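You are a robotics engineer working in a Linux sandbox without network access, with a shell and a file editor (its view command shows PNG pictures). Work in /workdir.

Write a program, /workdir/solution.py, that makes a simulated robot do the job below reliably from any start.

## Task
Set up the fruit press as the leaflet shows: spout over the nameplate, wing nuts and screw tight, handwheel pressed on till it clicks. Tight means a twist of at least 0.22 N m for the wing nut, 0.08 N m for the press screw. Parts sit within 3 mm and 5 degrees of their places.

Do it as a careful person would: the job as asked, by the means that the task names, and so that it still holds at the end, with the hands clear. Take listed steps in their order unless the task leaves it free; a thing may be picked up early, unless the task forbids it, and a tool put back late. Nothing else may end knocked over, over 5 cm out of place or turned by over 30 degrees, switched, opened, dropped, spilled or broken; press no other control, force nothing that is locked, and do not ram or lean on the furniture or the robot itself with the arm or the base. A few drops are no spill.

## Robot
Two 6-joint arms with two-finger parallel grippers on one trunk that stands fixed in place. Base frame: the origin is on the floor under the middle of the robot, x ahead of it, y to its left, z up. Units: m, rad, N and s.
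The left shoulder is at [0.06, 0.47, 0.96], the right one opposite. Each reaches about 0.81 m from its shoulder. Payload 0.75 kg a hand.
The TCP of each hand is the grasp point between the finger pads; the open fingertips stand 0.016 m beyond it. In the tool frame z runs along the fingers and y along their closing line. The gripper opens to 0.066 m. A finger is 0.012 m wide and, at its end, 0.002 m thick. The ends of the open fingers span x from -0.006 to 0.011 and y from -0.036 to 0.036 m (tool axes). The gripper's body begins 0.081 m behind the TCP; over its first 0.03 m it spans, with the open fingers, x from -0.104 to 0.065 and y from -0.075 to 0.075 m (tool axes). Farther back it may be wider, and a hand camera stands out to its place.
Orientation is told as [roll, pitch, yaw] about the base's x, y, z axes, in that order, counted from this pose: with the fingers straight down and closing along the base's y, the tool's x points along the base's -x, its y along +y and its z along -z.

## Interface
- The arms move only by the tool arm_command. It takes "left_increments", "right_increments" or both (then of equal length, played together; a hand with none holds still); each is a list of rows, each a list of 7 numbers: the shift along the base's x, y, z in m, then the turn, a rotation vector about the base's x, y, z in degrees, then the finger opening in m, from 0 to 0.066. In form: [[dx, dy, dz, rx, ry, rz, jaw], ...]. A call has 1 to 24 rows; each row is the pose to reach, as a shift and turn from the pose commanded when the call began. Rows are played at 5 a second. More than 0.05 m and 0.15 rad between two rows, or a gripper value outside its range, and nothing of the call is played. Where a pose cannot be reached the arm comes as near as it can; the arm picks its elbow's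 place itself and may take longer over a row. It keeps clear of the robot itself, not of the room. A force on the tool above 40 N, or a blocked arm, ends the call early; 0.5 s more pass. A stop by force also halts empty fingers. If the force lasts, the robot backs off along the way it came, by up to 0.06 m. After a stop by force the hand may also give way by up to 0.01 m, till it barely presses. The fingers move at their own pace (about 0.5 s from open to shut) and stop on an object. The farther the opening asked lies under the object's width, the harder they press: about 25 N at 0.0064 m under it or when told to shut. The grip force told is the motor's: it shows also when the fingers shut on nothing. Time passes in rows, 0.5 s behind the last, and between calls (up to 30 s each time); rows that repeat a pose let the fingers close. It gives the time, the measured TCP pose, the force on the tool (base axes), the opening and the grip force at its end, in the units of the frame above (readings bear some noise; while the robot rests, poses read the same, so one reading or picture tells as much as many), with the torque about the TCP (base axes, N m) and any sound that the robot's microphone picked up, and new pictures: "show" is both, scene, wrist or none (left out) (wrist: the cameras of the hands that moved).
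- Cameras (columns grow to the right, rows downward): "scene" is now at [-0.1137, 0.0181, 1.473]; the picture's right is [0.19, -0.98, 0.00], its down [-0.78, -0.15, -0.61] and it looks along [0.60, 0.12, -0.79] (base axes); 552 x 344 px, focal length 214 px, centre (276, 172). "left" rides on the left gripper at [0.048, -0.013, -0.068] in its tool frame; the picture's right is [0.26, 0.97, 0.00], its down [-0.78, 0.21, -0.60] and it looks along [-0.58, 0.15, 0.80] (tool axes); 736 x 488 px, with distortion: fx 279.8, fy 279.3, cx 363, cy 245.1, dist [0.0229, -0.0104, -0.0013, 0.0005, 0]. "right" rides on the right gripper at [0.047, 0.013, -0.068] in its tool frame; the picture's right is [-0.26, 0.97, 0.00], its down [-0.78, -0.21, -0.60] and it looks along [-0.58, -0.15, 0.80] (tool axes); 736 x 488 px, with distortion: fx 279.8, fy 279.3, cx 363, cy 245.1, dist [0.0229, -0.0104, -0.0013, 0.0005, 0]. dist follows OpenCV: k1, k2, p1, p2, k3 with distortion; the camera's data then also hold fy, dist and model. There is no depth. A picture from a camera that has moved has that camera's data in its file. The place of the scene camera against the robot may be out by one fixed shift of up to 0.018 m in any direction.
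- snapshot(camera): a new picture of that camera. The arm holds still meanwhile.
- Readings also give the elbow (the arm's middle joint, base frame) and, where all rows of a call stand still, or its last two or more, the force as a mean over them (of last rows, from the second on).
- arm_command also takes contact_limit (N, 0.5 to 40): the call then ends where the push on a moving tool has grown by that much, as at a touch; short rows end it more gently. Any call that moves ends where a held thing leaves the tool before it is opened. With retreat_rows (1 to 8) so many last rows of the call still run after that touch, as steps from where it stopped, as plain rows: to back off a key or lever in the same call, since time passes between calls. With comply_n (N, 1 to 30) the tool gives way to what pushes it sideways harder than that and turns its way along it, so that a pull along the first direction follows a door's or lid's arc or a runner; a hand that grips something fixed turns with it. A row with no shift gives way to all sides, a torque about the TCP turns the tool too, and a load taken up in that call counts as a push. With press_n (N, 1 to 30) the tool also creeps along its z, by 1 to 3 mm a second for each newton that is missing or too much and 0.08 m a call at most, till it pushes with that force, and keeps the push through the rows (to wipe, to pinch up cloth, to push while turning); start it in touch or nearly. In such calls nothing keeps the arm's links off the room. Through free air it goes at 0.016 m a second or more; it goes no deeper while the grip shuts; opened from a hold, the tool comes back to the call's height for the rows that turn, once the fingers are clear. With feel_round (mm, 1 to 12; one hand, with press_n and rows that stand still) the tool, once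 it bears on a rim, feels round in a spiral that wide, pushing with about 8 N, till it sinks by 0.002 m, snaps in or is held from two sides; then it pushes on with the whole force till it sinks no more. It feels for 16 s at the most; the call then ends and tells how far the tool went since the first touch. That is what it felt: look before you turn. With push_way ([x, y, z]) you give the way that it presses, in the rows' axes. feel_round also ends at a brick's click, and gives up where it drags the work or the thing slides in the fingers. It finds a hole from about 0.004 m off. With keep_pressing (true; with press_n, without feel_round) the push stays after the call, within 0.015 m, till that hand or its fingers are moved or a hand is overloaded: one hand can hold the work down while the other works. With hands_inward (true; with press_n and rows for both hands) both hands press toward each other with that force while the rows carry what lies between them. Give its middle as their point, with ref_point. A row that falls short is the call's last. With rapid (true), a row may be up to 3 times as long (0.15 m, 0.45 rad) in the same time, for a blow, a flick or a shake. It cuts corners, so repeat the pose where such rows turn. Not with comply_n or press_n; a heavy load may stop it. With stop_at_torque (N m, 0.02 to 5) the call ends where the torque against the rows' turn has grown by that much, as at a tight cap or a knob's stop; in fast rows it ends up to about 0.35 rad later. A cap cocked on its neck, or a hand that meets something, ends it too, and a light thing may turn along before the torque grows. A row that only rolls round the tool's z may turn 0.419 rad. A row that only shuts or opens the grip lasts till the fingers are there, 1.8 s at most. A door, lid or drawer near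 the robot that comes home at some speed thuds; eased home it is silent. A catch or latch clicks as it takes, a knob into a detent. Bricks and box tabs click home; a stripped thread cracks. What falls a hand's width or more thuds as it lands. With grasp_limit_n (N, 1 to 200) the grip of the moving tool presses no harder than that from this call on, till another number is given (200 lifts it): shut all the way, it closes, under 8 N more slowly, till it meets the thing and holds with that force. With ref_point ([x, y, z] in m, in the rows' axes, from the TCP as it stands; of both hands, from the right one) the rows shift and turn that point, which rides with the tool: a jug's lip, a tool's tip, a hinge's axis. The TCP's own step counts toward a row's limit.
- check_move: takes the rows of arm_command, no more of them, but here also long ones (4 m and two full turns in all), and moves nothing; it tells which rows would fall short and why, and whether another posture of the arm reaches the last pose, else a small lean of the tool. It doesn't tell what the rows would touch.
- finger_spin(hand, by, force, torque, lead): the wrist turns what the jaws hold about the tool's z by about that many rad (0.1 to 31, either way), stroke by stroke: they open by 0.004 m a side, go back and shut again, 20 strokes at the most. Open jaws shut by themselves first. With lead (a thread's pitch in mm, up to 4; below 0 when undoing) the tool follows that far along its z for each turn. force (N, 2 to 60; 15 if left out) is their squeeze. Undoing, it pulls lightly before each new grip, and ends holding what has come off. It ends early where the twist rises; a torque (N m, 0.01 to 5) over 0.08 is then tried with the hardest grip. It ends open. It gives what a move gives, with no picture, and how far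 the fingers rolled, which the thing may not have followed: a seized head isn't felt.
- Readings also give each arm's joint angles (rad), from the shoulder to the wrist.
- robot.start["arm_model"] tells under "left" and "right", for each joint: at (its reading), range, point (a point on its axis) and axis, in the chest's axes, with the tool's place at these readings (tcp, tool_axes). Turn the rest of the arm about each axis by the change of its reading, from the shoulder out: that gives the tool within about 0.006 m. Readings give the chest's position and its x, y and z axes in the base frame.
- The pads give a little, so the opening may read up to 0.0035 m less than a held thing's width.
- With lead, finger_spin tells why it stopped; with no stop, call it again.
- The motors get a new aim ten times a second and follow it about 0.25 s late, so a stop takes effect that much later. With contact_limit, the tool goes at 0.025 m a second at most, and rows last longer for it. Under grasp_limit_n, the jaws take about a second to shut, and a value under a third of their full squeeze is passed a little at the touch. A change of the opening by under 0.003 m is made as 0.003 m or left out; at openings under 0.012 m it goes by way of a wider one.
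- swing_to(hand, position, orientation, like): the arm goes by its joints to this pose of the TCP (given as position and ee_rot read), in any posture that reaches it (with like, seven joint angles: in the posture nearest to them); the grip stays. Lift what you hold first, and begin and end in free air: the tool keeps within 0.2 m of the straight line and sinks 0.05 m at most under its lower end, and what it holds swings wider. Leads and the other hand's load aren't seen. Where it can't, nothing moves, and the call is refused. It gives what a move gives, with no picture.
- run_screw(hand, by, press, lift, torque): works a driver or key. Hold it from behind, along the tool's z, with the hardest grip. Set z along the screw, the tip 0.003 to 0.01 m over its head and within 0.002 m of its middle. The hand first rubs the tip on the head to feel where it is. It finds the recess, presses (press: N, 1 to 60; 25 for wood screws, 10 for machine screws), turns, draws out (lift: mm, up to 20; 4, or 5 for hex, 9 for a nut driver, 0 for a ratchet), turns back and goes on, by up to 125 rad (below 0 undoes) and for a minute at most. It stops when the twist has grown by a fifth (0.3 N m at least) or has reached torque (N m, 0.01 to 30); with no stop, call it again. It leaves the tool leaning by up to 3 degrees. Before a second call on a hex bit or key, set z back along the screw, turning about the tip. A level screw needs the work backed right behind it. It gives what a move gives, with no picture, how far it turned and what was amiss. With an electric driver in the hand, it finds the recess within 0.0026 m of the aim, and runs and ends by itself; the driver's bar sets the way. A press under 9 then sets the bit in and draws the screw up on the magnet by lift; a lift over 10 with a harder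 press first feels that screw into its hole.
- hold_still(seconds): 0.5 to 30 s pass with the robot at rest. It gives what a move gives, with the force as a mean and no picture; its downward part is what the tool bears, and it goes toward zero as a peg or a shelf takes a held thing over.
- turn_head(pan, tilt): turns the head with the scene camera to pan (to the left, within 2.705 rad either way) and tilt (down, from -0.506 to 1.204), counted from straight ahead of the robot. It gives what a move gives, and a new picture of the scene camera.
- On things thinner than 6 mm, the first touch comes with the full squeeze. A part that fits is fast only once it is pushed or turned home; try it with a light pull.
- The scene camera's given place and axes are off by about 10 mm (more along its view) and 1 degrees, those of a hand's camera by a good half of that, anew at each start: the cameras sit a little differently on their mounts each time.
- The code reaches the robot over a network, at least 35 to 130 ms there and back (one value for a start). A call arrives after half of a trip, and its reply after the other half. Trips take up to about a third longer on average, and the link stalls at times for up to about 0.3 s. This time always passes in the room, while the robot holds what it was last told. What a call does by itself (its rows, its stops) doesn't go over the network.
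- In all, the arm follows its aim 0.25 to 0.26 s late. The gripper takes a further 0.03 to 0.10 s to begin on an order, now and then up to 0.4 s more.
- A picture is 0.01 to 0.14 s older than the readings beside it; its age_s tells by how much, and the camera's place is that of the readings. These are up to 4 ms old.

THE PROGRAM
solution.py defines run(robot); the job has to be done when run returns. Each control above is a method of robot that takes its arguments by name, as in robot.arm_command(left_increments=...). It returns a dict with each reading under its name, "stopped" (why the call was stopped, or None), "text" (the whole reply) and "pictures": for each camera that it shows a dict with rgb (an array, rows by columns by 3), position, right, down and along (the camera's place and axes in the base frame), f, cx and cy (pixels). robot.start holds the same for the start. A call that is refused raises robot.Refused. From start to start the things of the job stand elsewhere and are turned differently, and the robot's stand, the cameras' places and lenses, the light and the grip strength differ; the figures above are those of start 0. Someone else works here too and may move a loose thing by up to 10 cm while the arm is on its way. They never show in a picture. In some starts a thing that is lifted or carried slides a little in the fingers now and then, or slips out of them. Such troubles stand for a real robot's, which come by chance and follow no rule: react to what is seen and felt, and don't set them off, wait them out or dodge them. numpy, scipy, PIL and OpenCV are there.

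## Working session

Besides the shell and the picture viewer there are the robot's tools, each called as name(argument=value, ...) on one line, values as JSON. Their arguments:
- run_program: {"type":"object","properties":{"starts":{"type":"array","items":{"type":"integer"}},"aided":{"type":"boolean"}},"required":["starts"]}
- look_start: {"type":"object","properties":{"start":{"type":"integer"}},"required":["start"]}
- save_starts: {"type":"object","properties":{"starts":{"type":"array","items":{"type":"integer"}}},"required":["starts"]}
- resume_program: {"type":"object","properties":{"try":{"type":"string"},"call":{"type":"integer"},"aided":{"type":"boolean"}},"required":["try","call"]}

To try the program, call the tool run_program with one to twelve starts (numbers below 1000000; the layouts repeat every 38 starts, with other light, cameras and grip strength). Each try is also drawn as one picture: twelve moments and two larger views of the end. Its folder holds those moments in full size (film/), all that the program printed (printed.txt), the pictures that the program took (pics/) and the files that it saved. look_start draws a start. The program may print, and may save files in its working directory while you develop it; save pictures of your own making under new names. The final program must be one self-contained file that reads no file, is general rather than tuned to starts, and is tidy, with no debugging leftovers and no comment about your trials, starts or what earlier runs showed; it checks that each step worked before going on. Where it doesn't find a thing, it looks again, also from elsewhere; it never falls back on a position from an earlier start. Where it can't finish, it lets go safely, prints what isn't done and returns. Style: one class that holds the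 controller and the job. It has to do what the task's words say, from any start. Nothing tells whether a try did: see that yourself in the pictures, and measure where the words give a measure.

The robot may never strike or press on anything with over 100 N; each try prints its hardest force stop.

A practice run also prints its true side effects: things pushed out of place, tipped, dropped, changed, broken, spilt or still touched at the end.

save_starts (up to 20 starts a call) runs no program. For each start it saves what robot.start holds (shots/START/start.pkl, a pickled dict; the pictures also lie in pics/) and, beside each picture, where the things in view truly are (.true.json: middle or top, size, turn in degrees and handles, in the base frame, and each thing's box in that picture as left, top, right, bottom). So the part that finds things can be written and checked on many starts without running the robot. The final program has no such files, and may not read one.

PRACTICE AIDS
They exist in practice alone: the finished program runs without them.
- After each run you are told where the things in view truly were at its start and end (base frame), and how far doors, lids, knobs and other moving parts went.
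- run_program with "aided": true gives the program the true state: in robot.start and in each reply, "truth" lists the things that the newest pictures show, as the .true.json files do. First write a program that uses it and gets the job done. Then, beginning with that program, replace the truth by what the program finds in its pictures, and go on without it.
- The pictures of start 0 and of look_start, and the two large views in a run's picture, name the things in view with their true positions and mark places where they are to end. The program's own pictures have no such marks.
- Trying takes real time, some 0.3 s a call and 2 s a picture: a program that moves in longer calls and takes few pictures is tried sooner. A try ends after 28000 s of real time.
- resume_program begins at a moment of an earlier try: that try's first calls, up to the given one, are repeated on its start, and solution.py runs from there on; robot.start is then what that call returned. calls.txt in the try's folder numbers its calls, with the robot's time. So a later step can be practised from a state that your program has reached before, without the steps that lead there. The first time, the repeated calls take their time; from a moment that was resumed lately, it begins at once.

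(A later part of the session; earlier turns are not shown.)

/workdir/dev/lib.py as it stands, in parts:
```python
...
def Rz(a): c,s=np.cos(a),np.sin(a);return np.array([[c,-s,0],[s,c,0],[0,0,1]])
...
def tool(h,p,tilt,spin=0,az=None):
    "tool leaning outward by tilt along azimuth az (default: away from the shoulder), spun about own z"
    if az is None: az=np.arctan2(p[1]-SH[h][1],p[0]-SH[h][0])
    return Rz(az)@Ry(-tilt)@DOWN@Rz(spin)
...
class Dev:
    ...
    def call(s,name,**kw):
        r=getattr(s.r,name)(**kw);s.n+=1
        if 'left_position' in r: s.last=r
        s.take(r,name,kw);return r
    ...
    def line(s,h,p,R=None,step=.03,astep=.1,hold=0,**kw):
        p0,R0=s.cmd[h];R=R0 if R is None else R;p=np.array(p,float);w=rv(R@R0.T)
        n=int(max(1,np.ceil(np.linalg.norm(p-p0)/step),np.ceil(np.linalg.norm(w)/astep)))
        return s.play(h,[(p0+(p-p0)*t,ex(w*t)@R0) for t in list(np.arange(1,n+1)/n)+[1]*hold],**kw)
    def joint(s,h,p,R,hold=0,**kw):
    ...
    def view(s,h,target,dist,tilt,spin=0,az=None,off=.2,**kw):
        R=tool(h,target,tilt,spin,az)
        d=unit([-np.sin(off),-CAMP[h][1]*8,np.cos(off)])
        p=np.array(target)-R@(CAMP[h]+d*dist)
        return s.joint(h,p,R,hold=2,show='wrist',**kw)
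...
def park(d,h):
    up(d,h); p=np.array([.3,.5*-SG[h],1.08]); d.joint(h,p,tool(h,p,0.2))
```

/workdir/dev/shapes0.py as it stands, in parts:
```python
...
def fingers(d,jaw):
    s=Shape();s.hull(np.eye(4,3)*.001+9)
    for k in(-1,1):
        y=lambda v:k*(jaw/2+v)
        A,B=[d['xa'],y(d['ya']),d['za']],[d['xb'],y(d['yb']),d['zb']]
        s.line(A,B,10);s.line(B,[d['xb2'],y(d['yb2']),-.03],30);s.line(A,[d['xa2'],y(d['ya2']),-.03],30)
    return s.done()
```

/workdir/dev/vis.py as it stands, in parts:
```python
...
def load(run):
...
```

View /workdir/dev/lay.png

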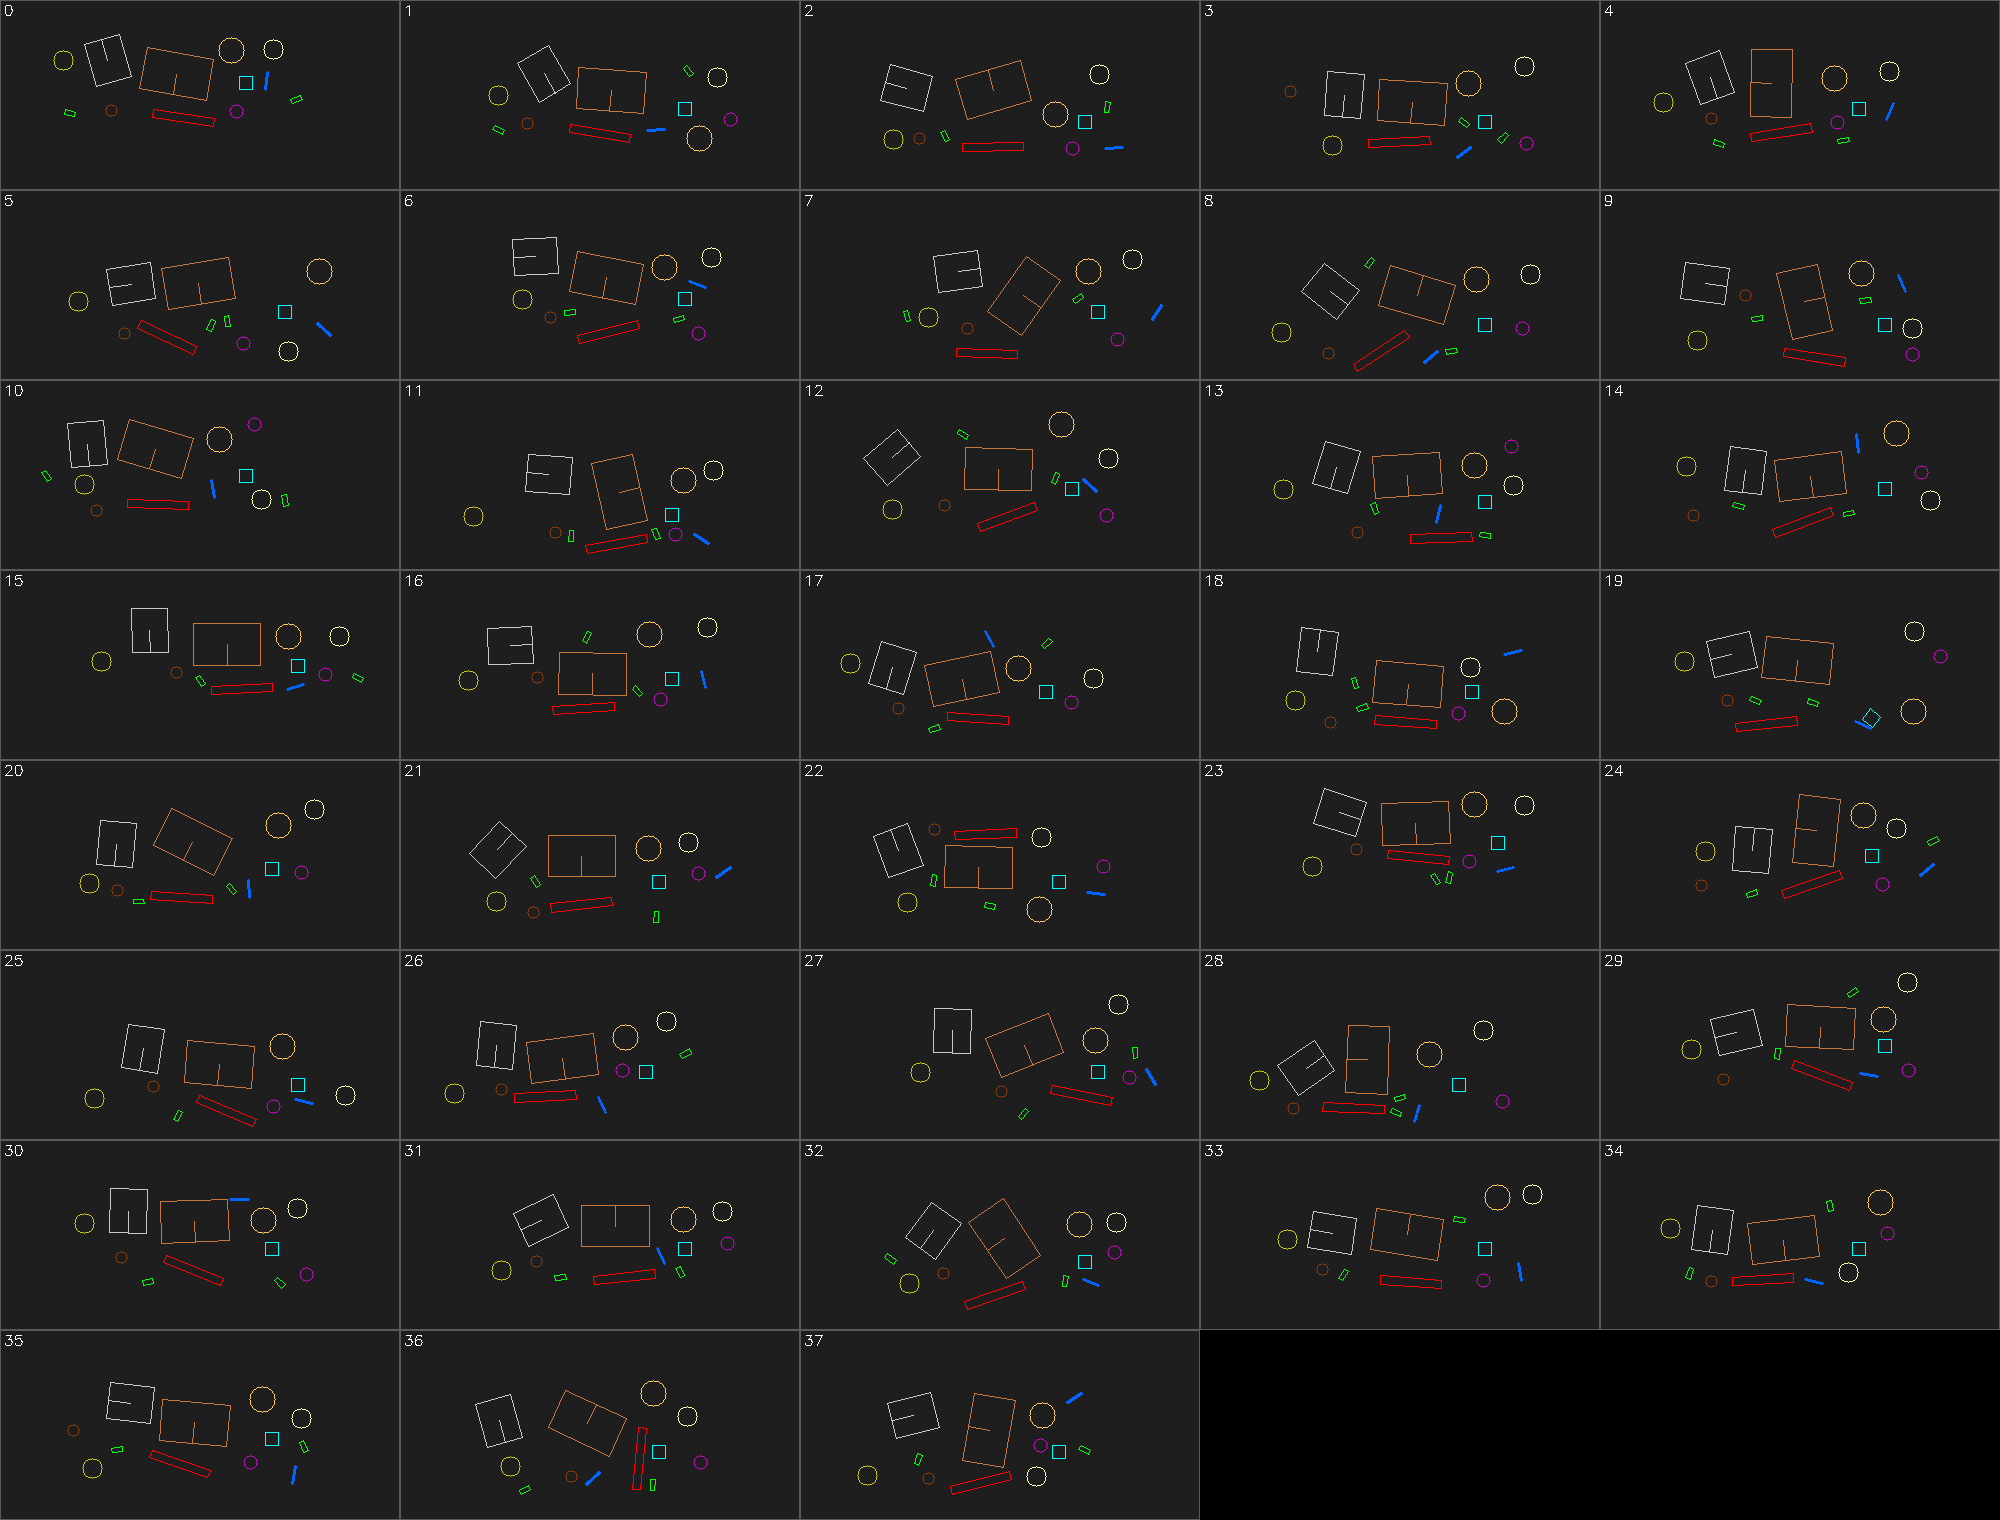

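```bash
cd /workdir; cat > solution.py <<'E'
import sys; sys.path.insert(0,'/workdir/dev')
from lib import *
def run(robot):
    d=Dev(robot); T=dict(d.truth)
    c=np.array(T['press base']['centre']);a=np.radians(T['press base']['yaw']);e=np.array([np.cos(a),np.sin(a),0]);n=np.array([e[1],-e[0],0]);n*=np.sign(n[0])
    park(d,'right')
    h='left';p=c-n*.125+e*.03*np.sign(e[1]);p[2]=.775
    R=tool(h,p,.45,0,az=np.arctan2(n[1],n[0])-.5)
    d.joint(h,p+[0,0,.2]-n*.03,R,jaw=0);d.line(h,p,hold=2)
    for k in range(7):
        p=p+n*.022;R=tool(h,p,.45+.02*k,0,az=np.arctan2(n[1],n[0])-.5);r=d.line(h,p,R,step=.006,hold=2);print(p,d.last['left_position'],d.last['left_force'],r['text'][:60])
    d.line(h,p-n*.06);park(d,h);d.call('snapshot',camera='scene')
E
```

```text
(no output)
```

run_program(starts=[2], aided=true)

```text
start 2: the program ran to its end; ended at 28 s after 15 calls; force stops 0; side effects: none; picture: runs/009_start2/film.png
truly, at the start (base frame, m): press base middle [0.519, 0.024, 0.833], turned 106.0 degrees; juice pan middle [0.526, 0.358, 0.752], turned 165.0 degrees; slatted basket middle [0.424, -0.214, 0.775], turned 32.0 degrees; apple pulp bag middle [0.58, -0.381, 0.77], turned -79.0 degrees; pressing plate middle [0.329, 0.408, 0.763], turned 174.0 degrees; thrust block middle [0.334, 0.309, 0.753], turned -134.0 degrees; press beam middle [0.301, 0.027, 0.752], turned -89.0 degrees; wing nut middle [0.342, 0.211, 0.75], turned 28.0 degrees; wing nut middle [0.453, -0.412, 0.75], turned -7.0 degrees; press screw middle [0.296, -0.438, 0.751], turned 91.0 degrees; handwheel middle [0.296, -0.279, 0.75], turned 5.0 degrees; screw holder middle [0.396, -0.325, 0.765], turned -90.0 degrees
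truly, at the end (base frame, m): press base middle [0.576, 0.038, 0.833], turned 105.0 degrees; juice pan middle [0.526, 0.358, 0.752], turned 165.0 degrees; slatted basket middle [0.424, -0.214, 0.775], turned 32.0 degrees; apple pulp bag middle [0.58, -0.381, 0.77], turned -79.0 degrees; pressing plate middle [0.329, 0.408, 0.763], turned 174.0 degrees; thrust block middle [0.334, 0.309, 0.753], turned -134.0 degrees; press beam middle [0.301, 0.027, 0.752], turned -89.0 degrees; wing nut middle [0.342, 0.211, 0.75], turned 28.0 degrees; wing nut middle [0.453, -0.412, 0.75], turned -7.0 degrees; press screw middle [0.296, -0.438, 0.751], turned 91.0 degrees; handwheel middle [0.296, -0.279, 0.75], turned 5.0 degrees; screw holder middle [0.396, -0.325, 0.765], turned -90.0 degrees
[0.4117 0.0244 0.775 ] [0.4067, 0.0309, 0.7757] [-2.2, 4.1, 1.8] clock: 9.9
left_position: [0.4067, 0.0309, 0.7757]
left_ee_r
[0.4329 0.0305 0.775 ] [0.4243, 0.0338, 0.7766] [-4.6, 3.2, 0.9] clock: 11.7
left_position: [0.4243, 0.0338, 0.7766]
left_ee_
[0.454  0.0366 0.775 ] [0.4271, 0.0261, 0.7744] [-9.9, 2.2, 1.9] clock: 13.4
left_position: [0.4271, 0.0261, 0.7744]
left_ee_
[0.4752 0.0426 0.775 ] [0.4324, 0.0186, 0.7727] [-13.6, 2.2, 2.5] clock: 15.2
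left_position: [0.4324, 0.0186, 0.7727]
left_ee_
[0.4963 0.0487 0.775 ] [0.451, 0.0185, 0.773] [-12.3, -0.2, 1.8] clock: 16.9
left_position: [0.451, 0.0185, 0.773]
left_ee_ro
[0.5175 0.0548 0.775 ] [0.4691, 0.0197, 0.7719] [-13.8, 1.7, 1.3] clock: 18.7
left_position: [0.4691, 0.0197, 0.7719]
left_ee_
[0.5386 0.0608 0.775 ] [0.4888, 0.0235, 0.7712] [-13.1, 1.1, 3.1] clock: 20.4
left_position: [0.4888, 0.0235, 0.7712]
left_ee_
```

```bash
cd /workdir; python - <<'E'
import sys;sys.path.insert(0,'/workdir/dev')
from lib import *
rec=pickle.load(open('runs/008_start19/rec.pkl','rb'))
q0=rec[0][2]
for r in rec[:5]: print(r[0],r[1],np.degrees(r[3]-q0).round(2))
for j in range(6):
    R=[r for r in rec if r[0]==j]
    print(j,'cmd ',' '.join(f'{np.degrees(r[2][j]-q0[j]):5.2f}' for r in R))
    print(j,'meas',' '.join(f'{np.degrees(r[3][j]-q0[j]):5.2f}' for r in R))
for r in rec[45:65]: print(r[0],r[1],np.degrees(r[3]-q0).round(2),r[7])
E
sed -n 1,12p runs/008_start19/calls.txt
```

```text
big 10.5 [-0.44 -0.24  0.17  0.71  0.65 -0.45]
big 11.4 [-0.42 -0.26  0.21  0.71  0.51 -0.49]
big 12.2 [-0.42 -0.21  0.14  0.71  0.54 -0.49]
big 13.2 [-0.44 -0.27  0.23  0.77  0.38 -0.46]
big 14.0 [-0.44 -0.25  0.18  0.77  0.41 -0.47]
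0 cmd   0.30  0.60  0.90  1.20  1.50  1.20  0.90  0.60  0.30  0.00 -0.30 -0.60 -0.90 -1.20 -1.50 -1.20 -0.90 -0.60 -0.30  0.00
0 meas -0.27  0.09  0.37  0.75  1.01  1.01  0.76  0.54  0.13 -0.34 -0.59 -0.82 -1.19 -1.34 -1.64 -1.65 -1.38 -1.09 -0.81 -0.57
1 cmd   0.30  0.60  0.90  1.20  1.50  1.20  0.90  0.60  0.30  0.00 -0.30 -0.60 -0.90 -1.20 -1.50 -1.20 -0.90 -0.60 -0.30  0.00
1 meas -0.11  0.10  0.77  1.15  1.16  1.14  1.07  1.10  1.14  1.15  0.95  0.66  0.64  0.33 -0.27 -0.33 -0.37 -0.37 -0.42 -0.34
2 cmd   0.30  0.60  0.90  1.20  1.50  1.20  0.90  0.60  0.30  0.00 -0.30 -0.60 -0.90 -1.20 -1.50 -1.20 -0.90 -0.60 -0.30  0.00
2 meas  0.37  0.56  0.81  1.59  1.62  1.55  1.43  1.01  0.81  0.75  0.50  0.16 -0.33 -0.92 -0.98 -1.00 -1.07 -0.33 -0.31 -0.05
3 cmd   0.30  0.60  0.90  1.20  1.50  1.20  0.90  0.60  0.30 -0.00 -0.30 -0.60 -0.90 -1.20 -1.50 -1.20 -0.90 -0.60 -0.30 -0.00
3 meas  0.72  1.24  1.24  1.88  1.81  1.81  1.88  1.53  1.24  0.83  0.83  0.31  0.14 -0.14 -0.67 -0.79 -0.43  0.14  0.14  0.60
4 cmd   0.30  0.60  0.90  1.20  1.50  1.20  0.90  0.60  0.30  0.00 -0.30 -0.60 -0.90 -1.20 -1.50 -1.20 -0.90 -0.60 -0.30  0.00
4 meas  0.09  0.43  0.43  0.75  1.23  1.39  1.29  1.16  0.55  0.49  0.12 -0.17 -0.23 -0.97 -1.28 -1.50 -0.97 -0.98 -0.59 -0.44
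5 cmd   0.30  0.60  0.90  1.20  1.50  1.20  0.90  0.60  0.30  0.00 -0.30 -0.60 -0.90 -1.20 -1.50 -1.20 -0.90 -0.60 -0.30  0.00
5 meas -0.49 -0.07  0.22  0.63  1.16  0.86  0.74  0.34 -0.07 -0.43 -0.43 -0.83 -1.06 -1.47 -1.88 -1.88 -1.59 -1.12 -1.12 -0.90
2 48.0 [-0.32 -0.35  0.37  0.67 -0.13 -0.68] [-0.3, 0.0, 1.3]
2 48.8 [-0.31 -0.35  0.56  0.66  0.09 -0.67] [-0.4, -0.3, 0.1]
2 49.7 [-0.29 -0.36  0.81  0.6   0.02 -0.64] [-0.2, 0.2, 1.9]
2 50.5 [-0.29 -0.32  1.59  0.6  -0.41 -0.64] [0.7, -0.6, 0.3]
2 51.3 [-0.31 -0.33  1.62  0.66 -0.31 -0.68] [-0.2, -0.9, 0.0]
2 52.1 [-0.32 -0.29  1.55  0.66  0.   -0.68] [-2.3, -1.5, -0.4]
2 53.0 [-0.29 -0.23  1.43  0.59  0.18 -0.52] [-3.4, -1.9, -1.6]
2 53.8 [-0.28 -0.2   1.01  0.59  0.28 -0.51] [-3.3, -1.7, -0.7]
2 54.7 [-0.31 -0.12  0.81  0.71  0.   -0.57] [-0.9, -0.4, 0.8]
2 55.5 [-0.31 -0.14  0.75  0.72 -0.03 -0.56] [-3.9, -1.6, -0.6]
2 56.3 [-0.32 -0.17  0.5   0.72  0.02 -0.57] [-4.1, -2.2, -2.2]
2 57.1 [-0.29 -0.18  0.16  0.72 -0.03 -0.55] [-1.9, -0.8, -1.7]
2 57.9 [-0.3  -0.19 -0.33  0.72  0.06 -0.55] [-2.5, -2.4, -1.2]
2 58.8 [-0.3  -0.15 -0.92  0.73  0.33 -0.6 ] [-3.6, -2.8, -0.9]
2 59.6 [-0.3  -0.12 -0.98  0.67  0.31 -0.66] [-2.9, -2.2, -1.0]
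2 60.4 [-0.29 -0.11 -1.    0.68  0.09 -0.65] [-0.3, 0.0, 0.0]
2 61.2 [-0.29 -0.06 -1.07  0.68  0.1  -0.65] [0.9, 0.3, 1.4]
2 62.1 [-0.29 -0.07 -0.33  0.72 -0.22 -0.55] [1.8, 1.3, -0.1]
2 62.9 [-0.32 -0.06 -0.31  0.84 -0.14 -0.6 ] [1.1, -0.7, 1.8]
2 63.7 [-0.31 -0.11 -0.05  0.72 -0.17 -0.57] [1.1, 1.3, 1.2]
1 0.8 s arm_command
2 3.5 s arm_command
3 4.3 s arm_command
4 7.7 s arm_command
5 10.5 s arm_command
6 11.4 s arm_command
7 12.2 s arm_command
8 13.2 s arm_command
9 14.0 s arm_command
10 14.8 s arm_command
11 15.6 s arm_command
12 16.4 s arm_command
```

```bash
cd /workdir; python - <<'E'
import sys;sys.path.insert(0,'/workdir/dev')
from lib import *
rec=pickle.load(open('runs/008_start19/rec.pkl','rb'))
p0=rec[0][5];A=Rz(-np.arctan2(p0[1]+.47,p0[0]-.06))
for j in range(3):
    R=[r for r in rec if r[0]==j]
    for k,nm in enumerate('rtz'):
        print(j,nm,'cmd ',' '.join(f'{(A@(r[5]-p0))[k]*1e3:5.1f}' for r in R))
        print(j,nm,'err ',' '.join(f'{(A@(r[6]-r[5]))[k]*1e3:5.1f}' for r in R))
L=pickle.load(open('runs/008_start19/log.pkl','rb'));print(L[30][3]['text'])
E
```

```text
0 r cmd   -0.0  -0.0  -0.1  -0.1  -0.2  -0.1  -0.1  -0.0  -0.0   0.0  -0.0  -0.0  -0.1  -0.1  -0.2  -0.1  -0.1  -0.0  -0.0   0.0
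0 r err   -2.1  -1.9  -1.6  -0.8  -1.0  -1.0  -0.9  -0.4  -0.4  -0.7  -0.6  -0.5  -0.8  -0.8  -0.9  -1.1  -1.3  -1.3  -1.4  -1.3
0 t cmd    2.6   5.2   7.7  10.3  12.9  10.3   7.7   5.2   2.6   0.0  -2.6  -5.2  -7.7 -10.3 -12.9 -10.3  -7.7  -5.2  -2.6   0.0
0 t err   -2.4  -1.9  -2.1  -1.4  -1.8   0.7   1.3   2.0   1.0  -0.0   0.4   0.9   0.4   1.7   1.7  -1.0  -1.2  -1.3  -1.5  -2.0
0 z cmd    0.0   0.0   0.0   0.0   0.0   0.0   0.0   0.0   0.0   0.0   0.0   0.0   0.0   0.0   0.0   0.0   0.0   0.0   0.0   0.0
0 z err    1.0   1.0   1.0   0.9   0.8   0.6   0.6  -0.0   0.3  -0.1  -0.1  -0.2  -0.7  -1.8  -1.6  -1.7  -1.9  -2.1  -2.0  -2.2
1 r cmd    0.0   0.1   0.1   0.1   0.1   0.1   0.1   0.1   0.0   0.0  -0.1  -0.1  -0.2  -0.3  -0.4  -0.3  -0.2  -0.1  -0.1   0.0
1 r err   -1.5  -1.7  -1.4  -1.4  -0.9  -1.0  -1.5  -1.8  -0.9  -1.6  -1.6  -1.4  -1.4  -1.6  -0.2  -0.9  -1.8  -2.2  -1.9  -1.0
1 t cmd   -0.0  -0.0  -0.0  -0.0   0.0  -0.0  -0.0  -0.0  -0.0   0.0  -0.0   0.0  -0.0  -0.0  -0.0  -0.0  -0.0   0.0  -0.0   0.0
1 t err   -1.7  -1.7  -1.7  -1.4  -1.4  -1.3  -1.3  -1.4  -1.3  -1.0  -0.8  -0.4  -0.3  -0.5  -0.1  -0.4   0.0  -0.3  -0.1  -0.2
1 z cmd   -2.6  -5.2  -7.7 -10.3 -12.9 -10.3  -7.7  -5.2  -2.6   0.0   2.6   5.2   7.7  10.3  12.9  10.3   7.7   5.2   2.6   0.0
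1 z err   -0.1   1.5  -0.9  -0.7   1.9  -0.8  -3.4  -5.8  -8.3 -10.8 -12.3 -11.9 -14.1 -14.3 -11.0 -10.8  -8.2  -5.6  -0.8   1.8
2 r cmd   -1.2  -2.5  -3.7  -5.0  -6.2  -5.0  -3.7  -2.5  -1.2   0.0   1.2   2.4   3.6   4.8   6.0   4.8   3.6   2.4   1.2   0.0
2 r err    0.1  -0.2   0.3  -0.3   0.6  -1.5  -2.9  -2.7  -2.1  -3.0  -3.4  -3.0  -2.6  -2.3  -3.2  -1.1   0.3  -0.3   0.5   0.8
2 t cmd   -0.0  -0.0  -0.0   0.0  -0.0   0.0  -0.0  -0.0  -0.0   0.0  -0.0  -0.0  -0.0  -0.0   0.0  -0.0  -0.0  -0.0  -0.0   0.0
2 t err   -0.4  -0.4  -0.4  -0.4  -0.4  -0.4  -0.4  -0.3  -0.2  -0.2  -0.3  -0.0  -0.1  -0.0  -0.3  -0.2  -0.2  -0.0   0.1  -0.2
2 z cmd   -1.6  -3.2  -4.8  -6.4  -8.0  -6.4  -4.8  -3.2  -1.6   0.0   1.6   3.2   4.9   6.5   8.1   6.5   4.9   3.2   1.6   0.0
2 z err    2.6   3.2   3.6   0.7   2.2   0.6  -0.9  -0.5  -1.7  -2.8  -2.8  -2.5  -1.5  -0.3  -1.8  -0.1   1.4  -0.7   0.6   1.3
clock: 31.4
left_position: [0.2997, 0.4977, 1.0836]
left_ee_rot: [-0.016, -0.192, 0.124]
left_force: [0.7, -0.6, 0.2]
left_ft_torque: [0.0, 0.01, -0.03]
left_gripper_width: 0.0659
left_grasp_force: 0.0
left_joint angles: [-0.129, -0.513, 0.0, 1.986, 0.017, 1.477, -0.007]
left_elbow: [-0.034, 0.4581, 1.251]
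right_position: [0.4995, -0.2522, 0.9673]
right_ee_rot: [0.014, -0.047, 0.459]
right_force: [-1.7, -1.9, -0.1]
right_ft_torque: [0.07, -0.06, -0.02]
right_gripper_width: 0.0659
right_grasp_force: 0.1
right_joint angles: [0.454, 0.449, 0.0, 1.248, 0.014, 1.4, -0.009]
right_elbow: [0.225, -0.3888, 1.204]
right joints allow a turn about the tool's z of: [2.967, -2.967]
chest position: [0.0, -0.0, 0.96]
chest axes: [[1.0, 0.0, 0.0], [0.0, 1.0, 0.0], [0.0, 0.0, 1.0]]
head pan, tilt: [0.012, 0.885]
```

```bash
mkdir -p /workdir/src && cd /workdir/src && cat > a_geom.py <<'E'
"""Sets up the fruit press with two soft arms and their hand cameras.

Every part has a small geometric model.  Fitting a model to the edges in a picture gives the part's pose; a
Kalman filter turns those fits into the places of the parts and into a calibration of both arms.
"""
import itertools
from types import SimpleNamespace as Record

import cv2
import numpy as np
from scipy.spatial import ConvexHull
from scipy.spatial.transform import Rotation

PI = np.pi
MM = 0.001
TABLE = 0.74
OPEN = 0.066
EYE = np.eye(4)
UP = np.array([0.0, 0.0, 1.0])

# ---------------------------------------------------------------- poses


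def unit(v):
    return np.asarray(v, float) / (np.linalg.norm(v) + 1e-12)


def wrap(angle, period=2 * PI):
    return (angle + period / 2) % period - period / 2


def rot_x(a):
    c, s = np.cos(a), np.sin(a)
    return np.array([[1, 0, 0, 0], [0, c, -s, 0], [0, s, c, 0], [0, 0, 0, 1]])


def rot_y(a):
    c, s = np.cos(a), np.sin(a)
    return np.array([[c, 0, s, 0], [0, 1, 0, 0], [-s, 0, c, 0], [0, 0, 0, 1]])


def rot_z(a):
    c, s = np.cos(a), np.sin(a)
    return np.array([[c, -s, 0, 0], [s, c, 0, 0], [0, 0, 1, 0], [0, 0, 0, 1]])


def at(x=0.0, y=0.0, z=0.0, yaw=0.0):
    pose = rot_z(yaw)
    pose[:3, 3] = x, y, z
    return pose


def frame(axes, origin):
    pose = np.eye(4)
    pose[:3, :3], pose[:3, 3] = axes, origin
    return pose


def inverse(pose):
    return frame(pose[:3, :3].T, -pose[:3, :3].T @ pose[:3, 3])


def apply(pose, points):
    return np.asarray(points) @ pose[:3, :3].T + pose[:3, 3]


def step(six):
    """The pose of a shift and a rotation vector."""
    return frame(cv2.Rodrigues(np.array(six[3:], float))[0], six[:3])


def turn_of(axes):
    return Rotation.from_matrix(axes).as_rotvec()


def between(a, b):
    """The step, in the axes of a, that leads from a to b."""
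    change = inverse(a) @ b
    return np.r_[change[:3, 3], turn_of(change[:3, :3])]


def offset(a, b):
    """The shift and the turn, in base axes, that lead from a to b."""
    return np.r_[b[:3, 3] - a[:3, 3], turn_of(b[:3, :3] @ a[:3, :3].T)]


def moved(pose, six):
    """The pose after a shift and a turn about its own origin, both in base axes."""
    change = step(six)
    return frame(change[:3, :3] @ pose[:3, :3], pose[:3, 3] + change[:3, 3])


def raised(pose, height):
    return at(z=height) @ pose


def yaw_of(pose):
    return np.arctan2(pose[1, 0] - pose[0, 1], pose[0, 0] + pose[1, 1])


def tilt_of(pose):
    return np.arccos(np.clip(pose[2, 2], -1, 1))


def pointing(position, azimuth, lean=0.0, spin=0.0):
    """A tool pose with the fingers down, leaning toward the azimuth and spun about its own z."""
    return at(*position, azimuth) @ rot_y(PI - lean) @ rot_z(spin)


# ---------------------------------------------------------------- arms

HANDS = ("left", "right")
SHOULDER = {"left": np.array([0.06, 0.47, 0.96]), "right": np.array([0.06, -0.47, 0.96])}
MIRROR = {"left": np.array([-1, 1, 1, -1, 1, -1]), "right": np.ones(6)}
UPPER_ARM, ELBOW_BEND, FOREARM, HAND = np.hypot(0.06, 0.3), np.arctan2(0.06, 0.3), 0.3, 0.1997
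LOWEST = np.array([-1.9, -1.7, 0.3, -2.0, 0.25, -2.85])
HIGHEST = np.array([1.9, 1.15, 2.9, 2.0, 2.1, 2.85])


def forward(hand, q):
    wrist = at(*SHOULDER[hand], q[0]) @ rot_y(q[1]) @ at(0.06, 0, 0.3) @ rot_y(q[2]) @ at(z=FOREARM, yaw=q[3])
    return wrist @ rot_y(q[4]) @ at(z=HAND, yaw=q[5])


def backward(hand, pose):
    """The joint angles for a tool pose; beyond reach, those of the stretched arm."""
    wrist = pose[:3, 3] - HAND * pose[:3, 2] - SHOULDER[hand]
    elbow = np.arccos(np.clip((wrist @ wrist - UPPER_ARM**2 - FOREARM**2) / (2 * UPPER_ARM * FOREARM), -1, 1))
    upper = np.arctan2(np.hypot(*wrist[:2]), wrist[2])
    upper -= np.arctan2(FOREARM * np.sin(elbow), UPPER_ARM + FOREARM * np.cos(elbow))
    waist = np.arctan2(wrist[1], wrist[0])
    rest = (rot_z(waist) @ rot_y(upper + elbow)).T[:3, :3] @ pose[:3, :3]
    return np.array([waist, upper - ELBOW_BEND, elbow + ELBOW_BEND, np.arctan2(rest[1, 2], rest[0, 2]),
                     np.arccos(np.clip(rest[2, 2], -1, 1)), np.arctan2(rest[2, 1], -rest[2, 0])])


def leeway(q):
    """How far the joints are from their limits, the stretched elbow and the straight wrist (rad)."""
    return min((q - LOWEST).min(), (HIGHEST - q).min(), q[2] - ELBOW_BEND - 0.42)


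# ---------------------------------------------------------------- shapes (given in mm)


def line(a, b, count, pose=EYE):
    a, b = apply(pose, np.array([a, b]) * MM)
    share = (np.arange(count) + 1.0) / (count + 1)
    return [("edge", np.c_[a + share[:, None] * (b - a), np.tile(unit(b - a), (count, 1))])]


def ring(radius, z, count, pose=EYE, gap=0.0):
    """A round edge; the gap is the half angle left open toward -y."""
    angle = gap - PI / 2 + (np.arange(count) + 0.5) / count * (2 * PI - 2 * gap)
    c, s = np.cos(angle), np.sin(angle)
    points = apply(pose, np.c_[radius * c, radius * s, np.full(count, z)] * MM)
    return [("edge", np.c_[points, np.c_[-s, c, 0 * c] @ pose[:3, :3].T])]


def solid(corners, pose=EYE):
    return [("solid", apply(pose, np.array(corners) * MM))]


def box(x, y, z, pose=EYE):
    return solid(list(itertools.product(x, y, z)), pose)


def flank(r0, z0, r1, z1, count, pose=EYE):
    """The outline of a cone or cylinder, which depends on where it is seen from."""
    return [("flank", (r0 * MM, z0 * MM, r1 * MM, z1 * MM, count, pose))]


def lathe(profile, count, pose=EYE):
    """A convex turned body from (radius, z) pairs, with so many outline points on each stretch."""
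    angle = np.arange(16) * PI / 8
    body = solid([(r * np.cos(a), r * np.sin(a), z) for r, z in profile for a in angle], pose)
    return body + [item for a, b in zip(profile, profile[1:]) if count for item in flank(*a, *b, count, pose)]


def tube(inner, outer, z0, z1, gap=0.0):
    bounds = np.linspace(gap - PI / 2, 1.5 * PI - gap, 17)
    return [("solid", np.array([(r * np.cos(a), r * np.sin(a), z) for r in (inner / 0.981, outer)
                                for a in pair for z in (z0, z1)]) * MM) for pair in zip(bounds, bounds[1:])]


def outline(corners, counts, pose=EYE):
    """Edges from corner to corner, round a face."""
    pairs = zip(corners, corners[1:] + corners[:1], itertools.cycle(counts))
    return [item for a, b, count in pairs if count for item in line(a, b, count, pose)]


def model(items):
    def of(kind):
        return [value for key, value in items if key == kind]

    faces, cloud = [], []
    for corners in of("solid"):
        hull = ConvexHull(corners)
        faces.append(hull.equations[np.unique(hull.equations.round(4), axis=0, return_index=True)[1]])
        for a, b in corners[np.unique(np.sort(hull.simplices[:, [0, 1, 1, 2, 2, 0]].reshape(-1, 2)), axis=0)]:
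            cloud.append(np.linspace(a, b, int(np.linalg.norm(b - a) / 0.004) + 2))
    cloud = np.vstack(cloud)
    cloud = cloud[np.unique((cloud / 0.004).round(), axis=0, return_index=True)[1]]
    return Record(edges=np.vstack(of("edge") + [np.zeros((0, 6))]), flanks=of("flank"), cloud=cloud,
                  corners=np.vstack(of("solid")), faces=np.vstack(faces).astype(np.float32),
                  first=np.cumsum([0] + [len(f) for f in faces[:-1]]))


def distance(shape, points):
    """How far each point is outside the shape, at the least."""
    beyond = points.astype(np.float32) @ shape.faces[:, :3].T + shape.faces[:, 3]
    return np.maximum.reduceat(beyond, shape.first, 1).min(1)


def hidden(shape, points, eye, margin):
    """Which points the shape, grown by the margin, hides from the eye."""
    if not len(points):
        return np.zeros(0, bool)
    normals = shape.faces[:, :3].T
    beyond = points.astype(np.float32) @ normals + shape.faces[:, 3] - np.float32(margin)
    rate = (eye - points).astype(np.float32) @ normals
    reach = -beyond / np.where(np.abs(rate) < 1e-9, np.float32(1e-9), rate)
    enter = np.maximum.reduceat(np.where(rate < 0, reach, 0), shape.first, 1)
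    leave = np.minimum.reduceat(np.where(rate >= 0, reach, 1), shape.first, 1)
    return (np.maximum(enter, 0) < np.minimum(leave, 1)).any(1)


def contour(shape, eye):
    """Points and directions of all edges and outlines, for an eye given in the shape's frame."""
    pieces = [shape.edges]
    for r0, z0, r1, z1, count, pose in shape.flanks:
        seen = (eye - pose[:3, 3]) @ pose[:3, :3]
        cosine = (r0 + (r1 - r0) / (z1 - z0) * (seen[2] - z0)) / max(np.hypot(*seen[:2]), 1e-9)
        share = (np.arange(count)[:, None] + 1.0) / (count + 1) if abs(cosine) < 1 else np.full((count, 1), np.nan)
        for side in (1, -1):
            angle = np.arctan2(seen[1], seen[0]) + side * np.arccos(np.clip(cosine, -1, 1))
            a, b = apply(pose, [(r * np.cos(angle), r * np.sin(angle), z) for r, z in ((r0, z0), (r1, z1))])
            pieces.append(np.c_[a + share * (b - a), np.tile(unit(b - a), (count, 1))])
    return np.vstack(pieces)


E
cat > c_cam.py <<'E'
# ---------------------------------------------------------------- pictures


def camera_pose(picture):
    u, _, v = np.linalg.svd(np.array([picture["right"], picture["down"], picture["along"]]).T)
    return frame(u @ v, picture["position"])


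def prepare(picture):
    """A picture as brightness and two colour contrasts, with its lens."""
    rgb = np.asarray(picture["rgb"])
    r, g, b = cv2.split(rgb.astype(np.float32))
    tones = cv2.GaussianBlur(cv2.merge([(r + g + b) / 3, (r - g) * 1.2, ((r + g) / 2 - b) * 1.2]), (0, 0), 0.6)
    smooth = cv2.GaussianBlur(tones, (0, 0), 1.0)
    gx, gy = cv2.Sobel(smooth, -1, 1, 0) / 8, cv2.Sobel(smooth, -1, 0, 1) / 8
    xx, xy, yy = (gx * gx).sum(2), (gx * gy).sum(2), (gy * gy).sum(2)
    return Record(rgb=rgb, tones=tones, grain=np.dstack([xx - yy, 2 * xy]) / (xx + yy + 16)[..., None],
                  focal=np.array([picture["f"], picture.get("fy", picture["f"])]),
                  centre=np.array([picture["cx"], picture["cy"]]), lens=np.array(picture.get("dist", [0.0] * 5), float),
                  free=np.ones(rgb.shape[:2], np.uint8))


def project(view, points):
    depth = np.maximum(points[..., 2], 1e-4)
    x, y, k = points[..., 0] / depth, points[..., 1] / depth, view.lens
    r = np.minimum(x * x + y * y, 3.0)
    gain = 1 + r * (k[0] + r * (k[1] + r * k[4]))
    return np.stack([x * gain + 2 * k[2] * x * y + k[3] * (r + 2 * x * x),
                     y * gain + k[2] * (r + 2 * y * y) + 2 * k[3] * x * y], -1) * view.focal + view.centre


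def rays(view, pixels):
    matrix = np.array([[view.focal[0], 0, view.centre[0]], [0, view.focal[1], view.centre[1]], [0, 0, 1]])
    flat = cv2.undistortPoints(np.array(pixels, float).reshape(-1, 1, 2), matrix, view.lens).reshape(-1, 2)
    return np.c_[flat, np.ones(len(flat))]


def sample(image, pixels, border=cv2.BORDER_REPLICATE):
    return cv2.remap(image, pixels.astype(np.float32), None, cv2.INTER_LINEAR, borderMode=border)


def in_sight(view, points):
    """Which points, given in the camera's frame, are in the picture and not behind the fingers."""
    pixels = project(view, points)
    inside = (points[..., 2] > 0.01) & ((pixels > 3) & (pixels < np.array(view.free.shape[::-1]) - 4)).all(-1)
    u, v = np.moveaxis(np.where(inside[..., None], pixels, 0).round().astype(int), -1, 0)
    return inside & (view.free[v, u] > 0)


def visible_edges(view, shape, pose, others=()):
    """Indices, points, pixels and normals of the edges that show; poses are in the camera's frame."""
    eye = inverse(pose)[:3, 3]
    edges = contour(shape, eye)
    index = np.flatnonzero(np.isfinite(edges[:, 0]))
    index = index[in_sight(view, apply(pose, edges[index, :3]))]
    index = index[~hidden(shape, edges[index, :3], eye, -0.0002)]
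    for other, other_pose in others:
        back = inverse(other_pose)
        index = index[~hidden(other, apply(back @ pose, edges[index, :3]), back[:3, 3], 0.0007)]
    points = edges[index, :3]
    pixels = project(view, apply(pose, points))
    along = project(view, apply(pose, points + edges[index, 3:] * 1e-4)) - pixels
    along /= np.linalg.norm(along, axis=1, keepdims=True) + 1e-12
    return index, points, pixels, along[:, ::-1] * [-1, 1]


def nearest_edges(view, pixels, normals, reach):
    """For each pixel, how far along its normal the likeliest edge lies, and how much to trust it."""
    steps = np.arange(-reach - 1, reach + 1.01, 0.5)
    spots = pixels[:, None] + steps[:, None] * normals[:, None]
    profile = sum(sample(view.tones, spots + k * normals[:, None, ::-1] * [1, -1]) for k in (-1, 0, 1)) / 3
    slope = np.linalg.norm(profile[:, 2:] - profile[:, :-2], axis=2)
    middle, steps = slope[:, 1:-1], steps[2:-2]
    peak = (middle >= slope[:, :-2]) & (middle > slope[:, 2:])
    best = (peak * np.minimum(middle, 20 + 0.2 * middle) * np.exp(-((steps / reach) ** 2))).argmax(1)
    row = np.arange(len(best))
    a, b, c = slope[row, best], slope[row, best + 1], slope[row, best + 2]
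    found = peak[row, best]
    return steps[best] + found * 0.25 * (a - c) / np.minimum(a - 2 * b + c, -1e-6), found * np.clip((b - 2) / 6, 0, 1)


def edge_rates(view, pose, points, normals):
    """How each edge point moves along its normal as the shape steps in its own frame."""
    seen = apply(pose, points)
    pixels = project(view, seen)
    rate = np.stack([((project(view, seen + 1e-5 * axis) - pixels) * normals).sum(1) for axis in pose[:3, :3].T], 1)
    return pixels, np.c_[rate, np.cross(points, rate)] / 1e-5


def fit_edges(view, shape, pose, prior, information, others=(), reaches=(6, 4, 3, 2, 2)):
    """Draws the shape onto the picture's edges; gives its pose, how well it matches and how sure that is."""
    for reach in reaches:
        index, points, pixels, normals = visible_edges(view, shape, pose, others)
        if len(points) < 12:
            return Record(pose=pose, score=0.0, count=0)
        gap, trust = nearest_edges(view, pixels, normals, reach)
        targets = pixels + gap[:, None] * normals
        for width in (0.5, 0.3, 0.22, 0.22):
            pixels, rates = edge_rates(view, pose, points, normals)
            miss = ((targets - pixels) * normals).sum(1)
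            weight = trust / (1 + (miss / (width * reach)) ** 2) ** 2
            total = (rates.T * weight) @ rates + information
            pose = pose @ step(np.linalg.solve(total, (rates.T * weight) @ miss - information @ between(prior, pose)))
    return Record(pose=pose, score=float(np.mean(trust * (np.abs(miss) < 0.8))), count=len(points), information=total,
                  index=index, targets=targets, normals=normals, weight=weight)


def best_shift(view, shape, pose, radius, others=()):
    """Slides the shape's outline over the picture; gives the pose at which it matches best, and how well."""
    _, _, pixels, normals = visible_edges(view, shape, pose, others)
    if len(pixels) < 12:
        return pose, 0.0
    thin = max(1, len(pixels) // 150)
    pixels, (nx, ny) = pixels[::thin], normals[::thin].T
    shifts = np.mgrid[-radius:radius + 1:2, -radius:radius + 1:2].reshape(2, -1).T
    grain = sample(view.grain * view.free[..., None], pixels + shifts[:, None], cv2.BORDER_CONSTANT)
    match = (grain * np.c_[nx * nx - ny * ny, 2 * nx * ny]).sum(2).mean(1)
    a, b = rays(view, [pixels.mean(0), pixels.mean(0) + shifts[match.argmax()]])
    return step(np.r_[0, 0, 0, np.cross(unit(a), unit(b))]) @ pose, float(match.max())


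E
cat > ../dev/parts0.py <<'E'
# parametrised shapes for fitting (mm)
def base(d):
    s=box((-d.a+1,d.a-1),(-d.b+1,d.b-1),(0,d.t-1.2))
    r=d.rr
    for k in(-1,1):
        s+=flank(r,-d.a+r,r,d.a-r,30,at(0,k*(d.b-r)*MM,(d.t-r)*MM)@rot_y(PI/2))+flank(r,-d.b+r,r,d.b-r,20,at(k*(d.a-r)*MM,0,(d.t-r)*MM)@rot_x(PI/2))
        T=at(k*.1)
        s+=lathe([(d.pr,d.t+d.f2),(d.pr,d.ph)],26,T)+ring(d.pr,d.ph,20,T)+lathe([(d.sr,d.ph),(d.sr,d.sh)],12,T)+ring(d.sr,d.sh,12,T)+ring(d.sr,d.ph,10,T)
        s+=lathe([(d.fr,d.t),(d.fr,d.t+d.f1),(d.pr,d.t+d.f2)],0,T)+ring(d.fr,d.t+d.f1,24,T)+ring(d.fr,d.t,24,T)
        for j in(-1,1):
            T=at(k*d.kx*MM,j*d.kx*MM);s+=lathe([(d.kr,d.t),(d.kr,d.t+d.kh),(d.kr2,d.t+d.kt)],2,T)+ring(d.kr,d.t,10,T)
    return s
def pan(d):
    g=d.g/67.5
    s=tube(d.ri,d.ro,0,d.h,g)+lathe([(d.ri,0),(d.ri,d.f)],0)+ring(d.ro,d.h,80,gap=g)+ring(d.ri,d.h,80,gap=g)+flank(d.ro,0,d.ro,d.h,4)
    for k in(-1,1):
        s+=box((k*d.si,k*d.so),(-d.L,-68),(0,d.sh))+outline([(k*d.si,-70,d.sh),(k*d.si,-d.L,d.sh),(k*d.so,-d.L,d.sh),(k*d.so,-70,d.sh)],(10,1,10,0))
        s+=line((k*d.ri*np.sin(g),-d.ri*np.cos(g),d.h),(k*d.ro*np.sin(g),-d.ro*np.cos(g),d.h),3)
        for j in(-1,1): s+=lathe([(d.kr,d.f),(d.kr,d.f+d.kh),(d.kr2,d.f+d.kt)],2,at(k*d.kx*MM,j*d.kx*MM))
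    return s+box((-d.si,d.si),(-d.L,-60),(0,d.f))+line((-d.si,-d.L,d.f),(d.si,-d.L,d.f),8)
def basket(d):
    s=tube(d.ri,d.ro,0,d.h)+flank(d.ro,5,d.ro,d.h,10)+ring(d.ri,0,40)
    return s+ring(d.ro,d.h,71)+ring(d.ri,d.h,71)
def bag(d):
    return lathe([(d.r0,2),(d.r1,12),(d.r2,24),(d.r3,36),(d.r4,d.h)],0)+sum((ring(r,z,50) for r,z in ()),[])+flank(d.r0,2,d.r1,12,4)+flank(d.r1,12,d.r2,24,4)+flank(d.r2,24,d.r3,36,4)+ring(d.r4,d.h,50)+lathe([(d.n,d.h),(d.n,d.nh)],2)+lathe([(d.n,d.nh),(d.tr,d.th)],2)+ring(d.tr,d.th,24)
def plate(d):
    return lathe([(d.r,0),(d.r,d.h)],3)+ring(d.r,d.h,70)+lathe([(d.br,d.h),(d.br,d.bh)],6)+ring(d.br,d.bh,40)+lathe([(d.pr,d.bh),(d.pr,d.p1),(d.pr2,d.ph)],2)+ring(d.pr2,d.ph,8)
def block(d):
    return lathe([(d.r,0),(d.r,d.h)],8)+ring(d.r,d.h,50)+lathe([(d.dr,d.h),(d.dr,d.dh)],0)+ring(d.dr,d.dh,40)
def wheel(d):
    return tube(d.ri,d.ro,0,d.h)+ring(d.ro,d.h,50)+ring(d.ri,d.h,40)+flank(d.ro,0,d.ro,d.h,5)+lathe([(d.hr,0),(d.hr,d.hh)],2)+ring(d.hr,d.hh,24)
def beam(d):
    s=box((-d.a,d.a),(-d.b,d.b),(0,d.h))+outline([(-d.a,-d.b,d.h),(d.a,-d.b,d.h),(d.a,d.b,d.h),(-d.a,d.b,d.h)],(44,10))
    s+=outline([(-d.a,-d.b,0),(d.a,-d.b,0),(d.a,d.b,0),(-d.a,d.b,0)],(16,4))
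    return s+lathe([(d.br,d.h),(d.br,d.bh)],2)+ring(d.br,d.bh,30)+ring(d.bi,d.bh,20)+ring(d.hr,d.h,16,at(d.hx*MM))+ring(d.hr,d.h,16,at(-d.hx*MM))
def nut(d):
    s=lathe([(d.r,0),(d.r,d.h)],4)+ring(d.r,d.h,24)+ring(d.ri,d.h,16)+ring(d.r,0,16)
    for k in(-1,1):
        w=[(d.x0,d.z0),(d.x1,d.z1),(d.x2,d.z2),(d.x3,d.z3),(d.x4,d.h)]
        s+=solid([(k*x,y,z) for x,z in w for y in(-d.t,d.t)])
        for y in(-d.t,d.t): s+=outline([(k*x,y,z) for x,z in w],(5,2,2,4,0))
        for x,z in w[1:3]: s+=line((k*x,-d.t,z),(k*x,d.t,z),2)
    return s
def screw(d):
    s=lathe([(d.p0,0),(d.pr,d.p1),(d.pr,d.t0)],0)+flank(d.pr,d.p1,d.pr,d.t0,8)+ring(d.p0,0,10)+lathe([(d.tr,d.t0),(d.tr,d.c0)],8)+lathe([(d.sr,d.c1),(d.sr,d.s1),(d.s0,d.L)],0)+flank(d.sr,d.c1,d.sr,d.s1,6)+ring(d.s0,d.L,10)
    H=[(d.hr*np.sin(a),d.hr*np.cos(a)) for a in np.arange(6)*PI/3]
    s+=solid([(x,y,z) for x,y in H for z in(d.c0,d.c1)])
    for z in(d.c0,d.c1): s+=outline([(x,y,z) for x,y in H],(6,))
    for x,y in H: s+=line((x,y,d.c0),(x,y,d.c1),6)
    return s
def holder(d):
    c=[(-d.a,-d.a),(d.a,-d.a),(d.a,d.a),(-d.a,d.a)]
    return box((-d.a,d.a),(-d.a,d.a),(0,d.h))+outline([(x,y,d.h) for x,y in c],(14,))+sum((line((x,y,0),(x,y,d.h),10) for x,y in c),[])+ring(d.r,d.h,20)
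DIMS=dict(base=dict(a=129.75,b=79.5,t=29.4,rr=3.7,pr=8.6,ph=151.6,sr=3.9,sh=186,fr=16.9,f1=4.4,f2=10,kx=53.1,kr=3.75,kh=6,kt=12,kr2=2),
 pan=dict(ro=70,ri=65,h=24,f=4,g=14,si=11.5,so=14,sh=16,L=100,kx=39,kr=3,kh=5,kt=10,kr2=1.5),
 basket=dict(ri=43,ro=50,h=70),bag=dict(r0=35,r1=39,r2=40,r3=38,r4=34,h=42,n=6,nh=52,tr=11,th=60),
 plate=dict(r=41.5,h=12,br=20,bh=36,pr=5,p1=42,pr2=3.5,ph=46),block=dict(r=25,h=24,dr=14,dh=26),wheel=dict(ri=20.5,ro=27,h=14,hr=10.5,hh=20),
 beam=dict(a=118,b=16,h=16,br=14,bh=24,bi=6.5,hr=4.7,hx=100),nut=dict(r=9,h=11,ri=4,t=2,x0=9,z0=3,x1=20.5,z1=13,x2=19.5,z2=19,x3=15,z3=19.5,x4=7),
 screw=dict(p0=3.5,p1=3,pr=4.7,t0=18,tr=6,c0=38,c1=53,sr=5,s1=64,s0=4,L=67,hr=14.4),holder=dict(a=25,h=50,r=6.5))
E
```

```text
(no output)
```

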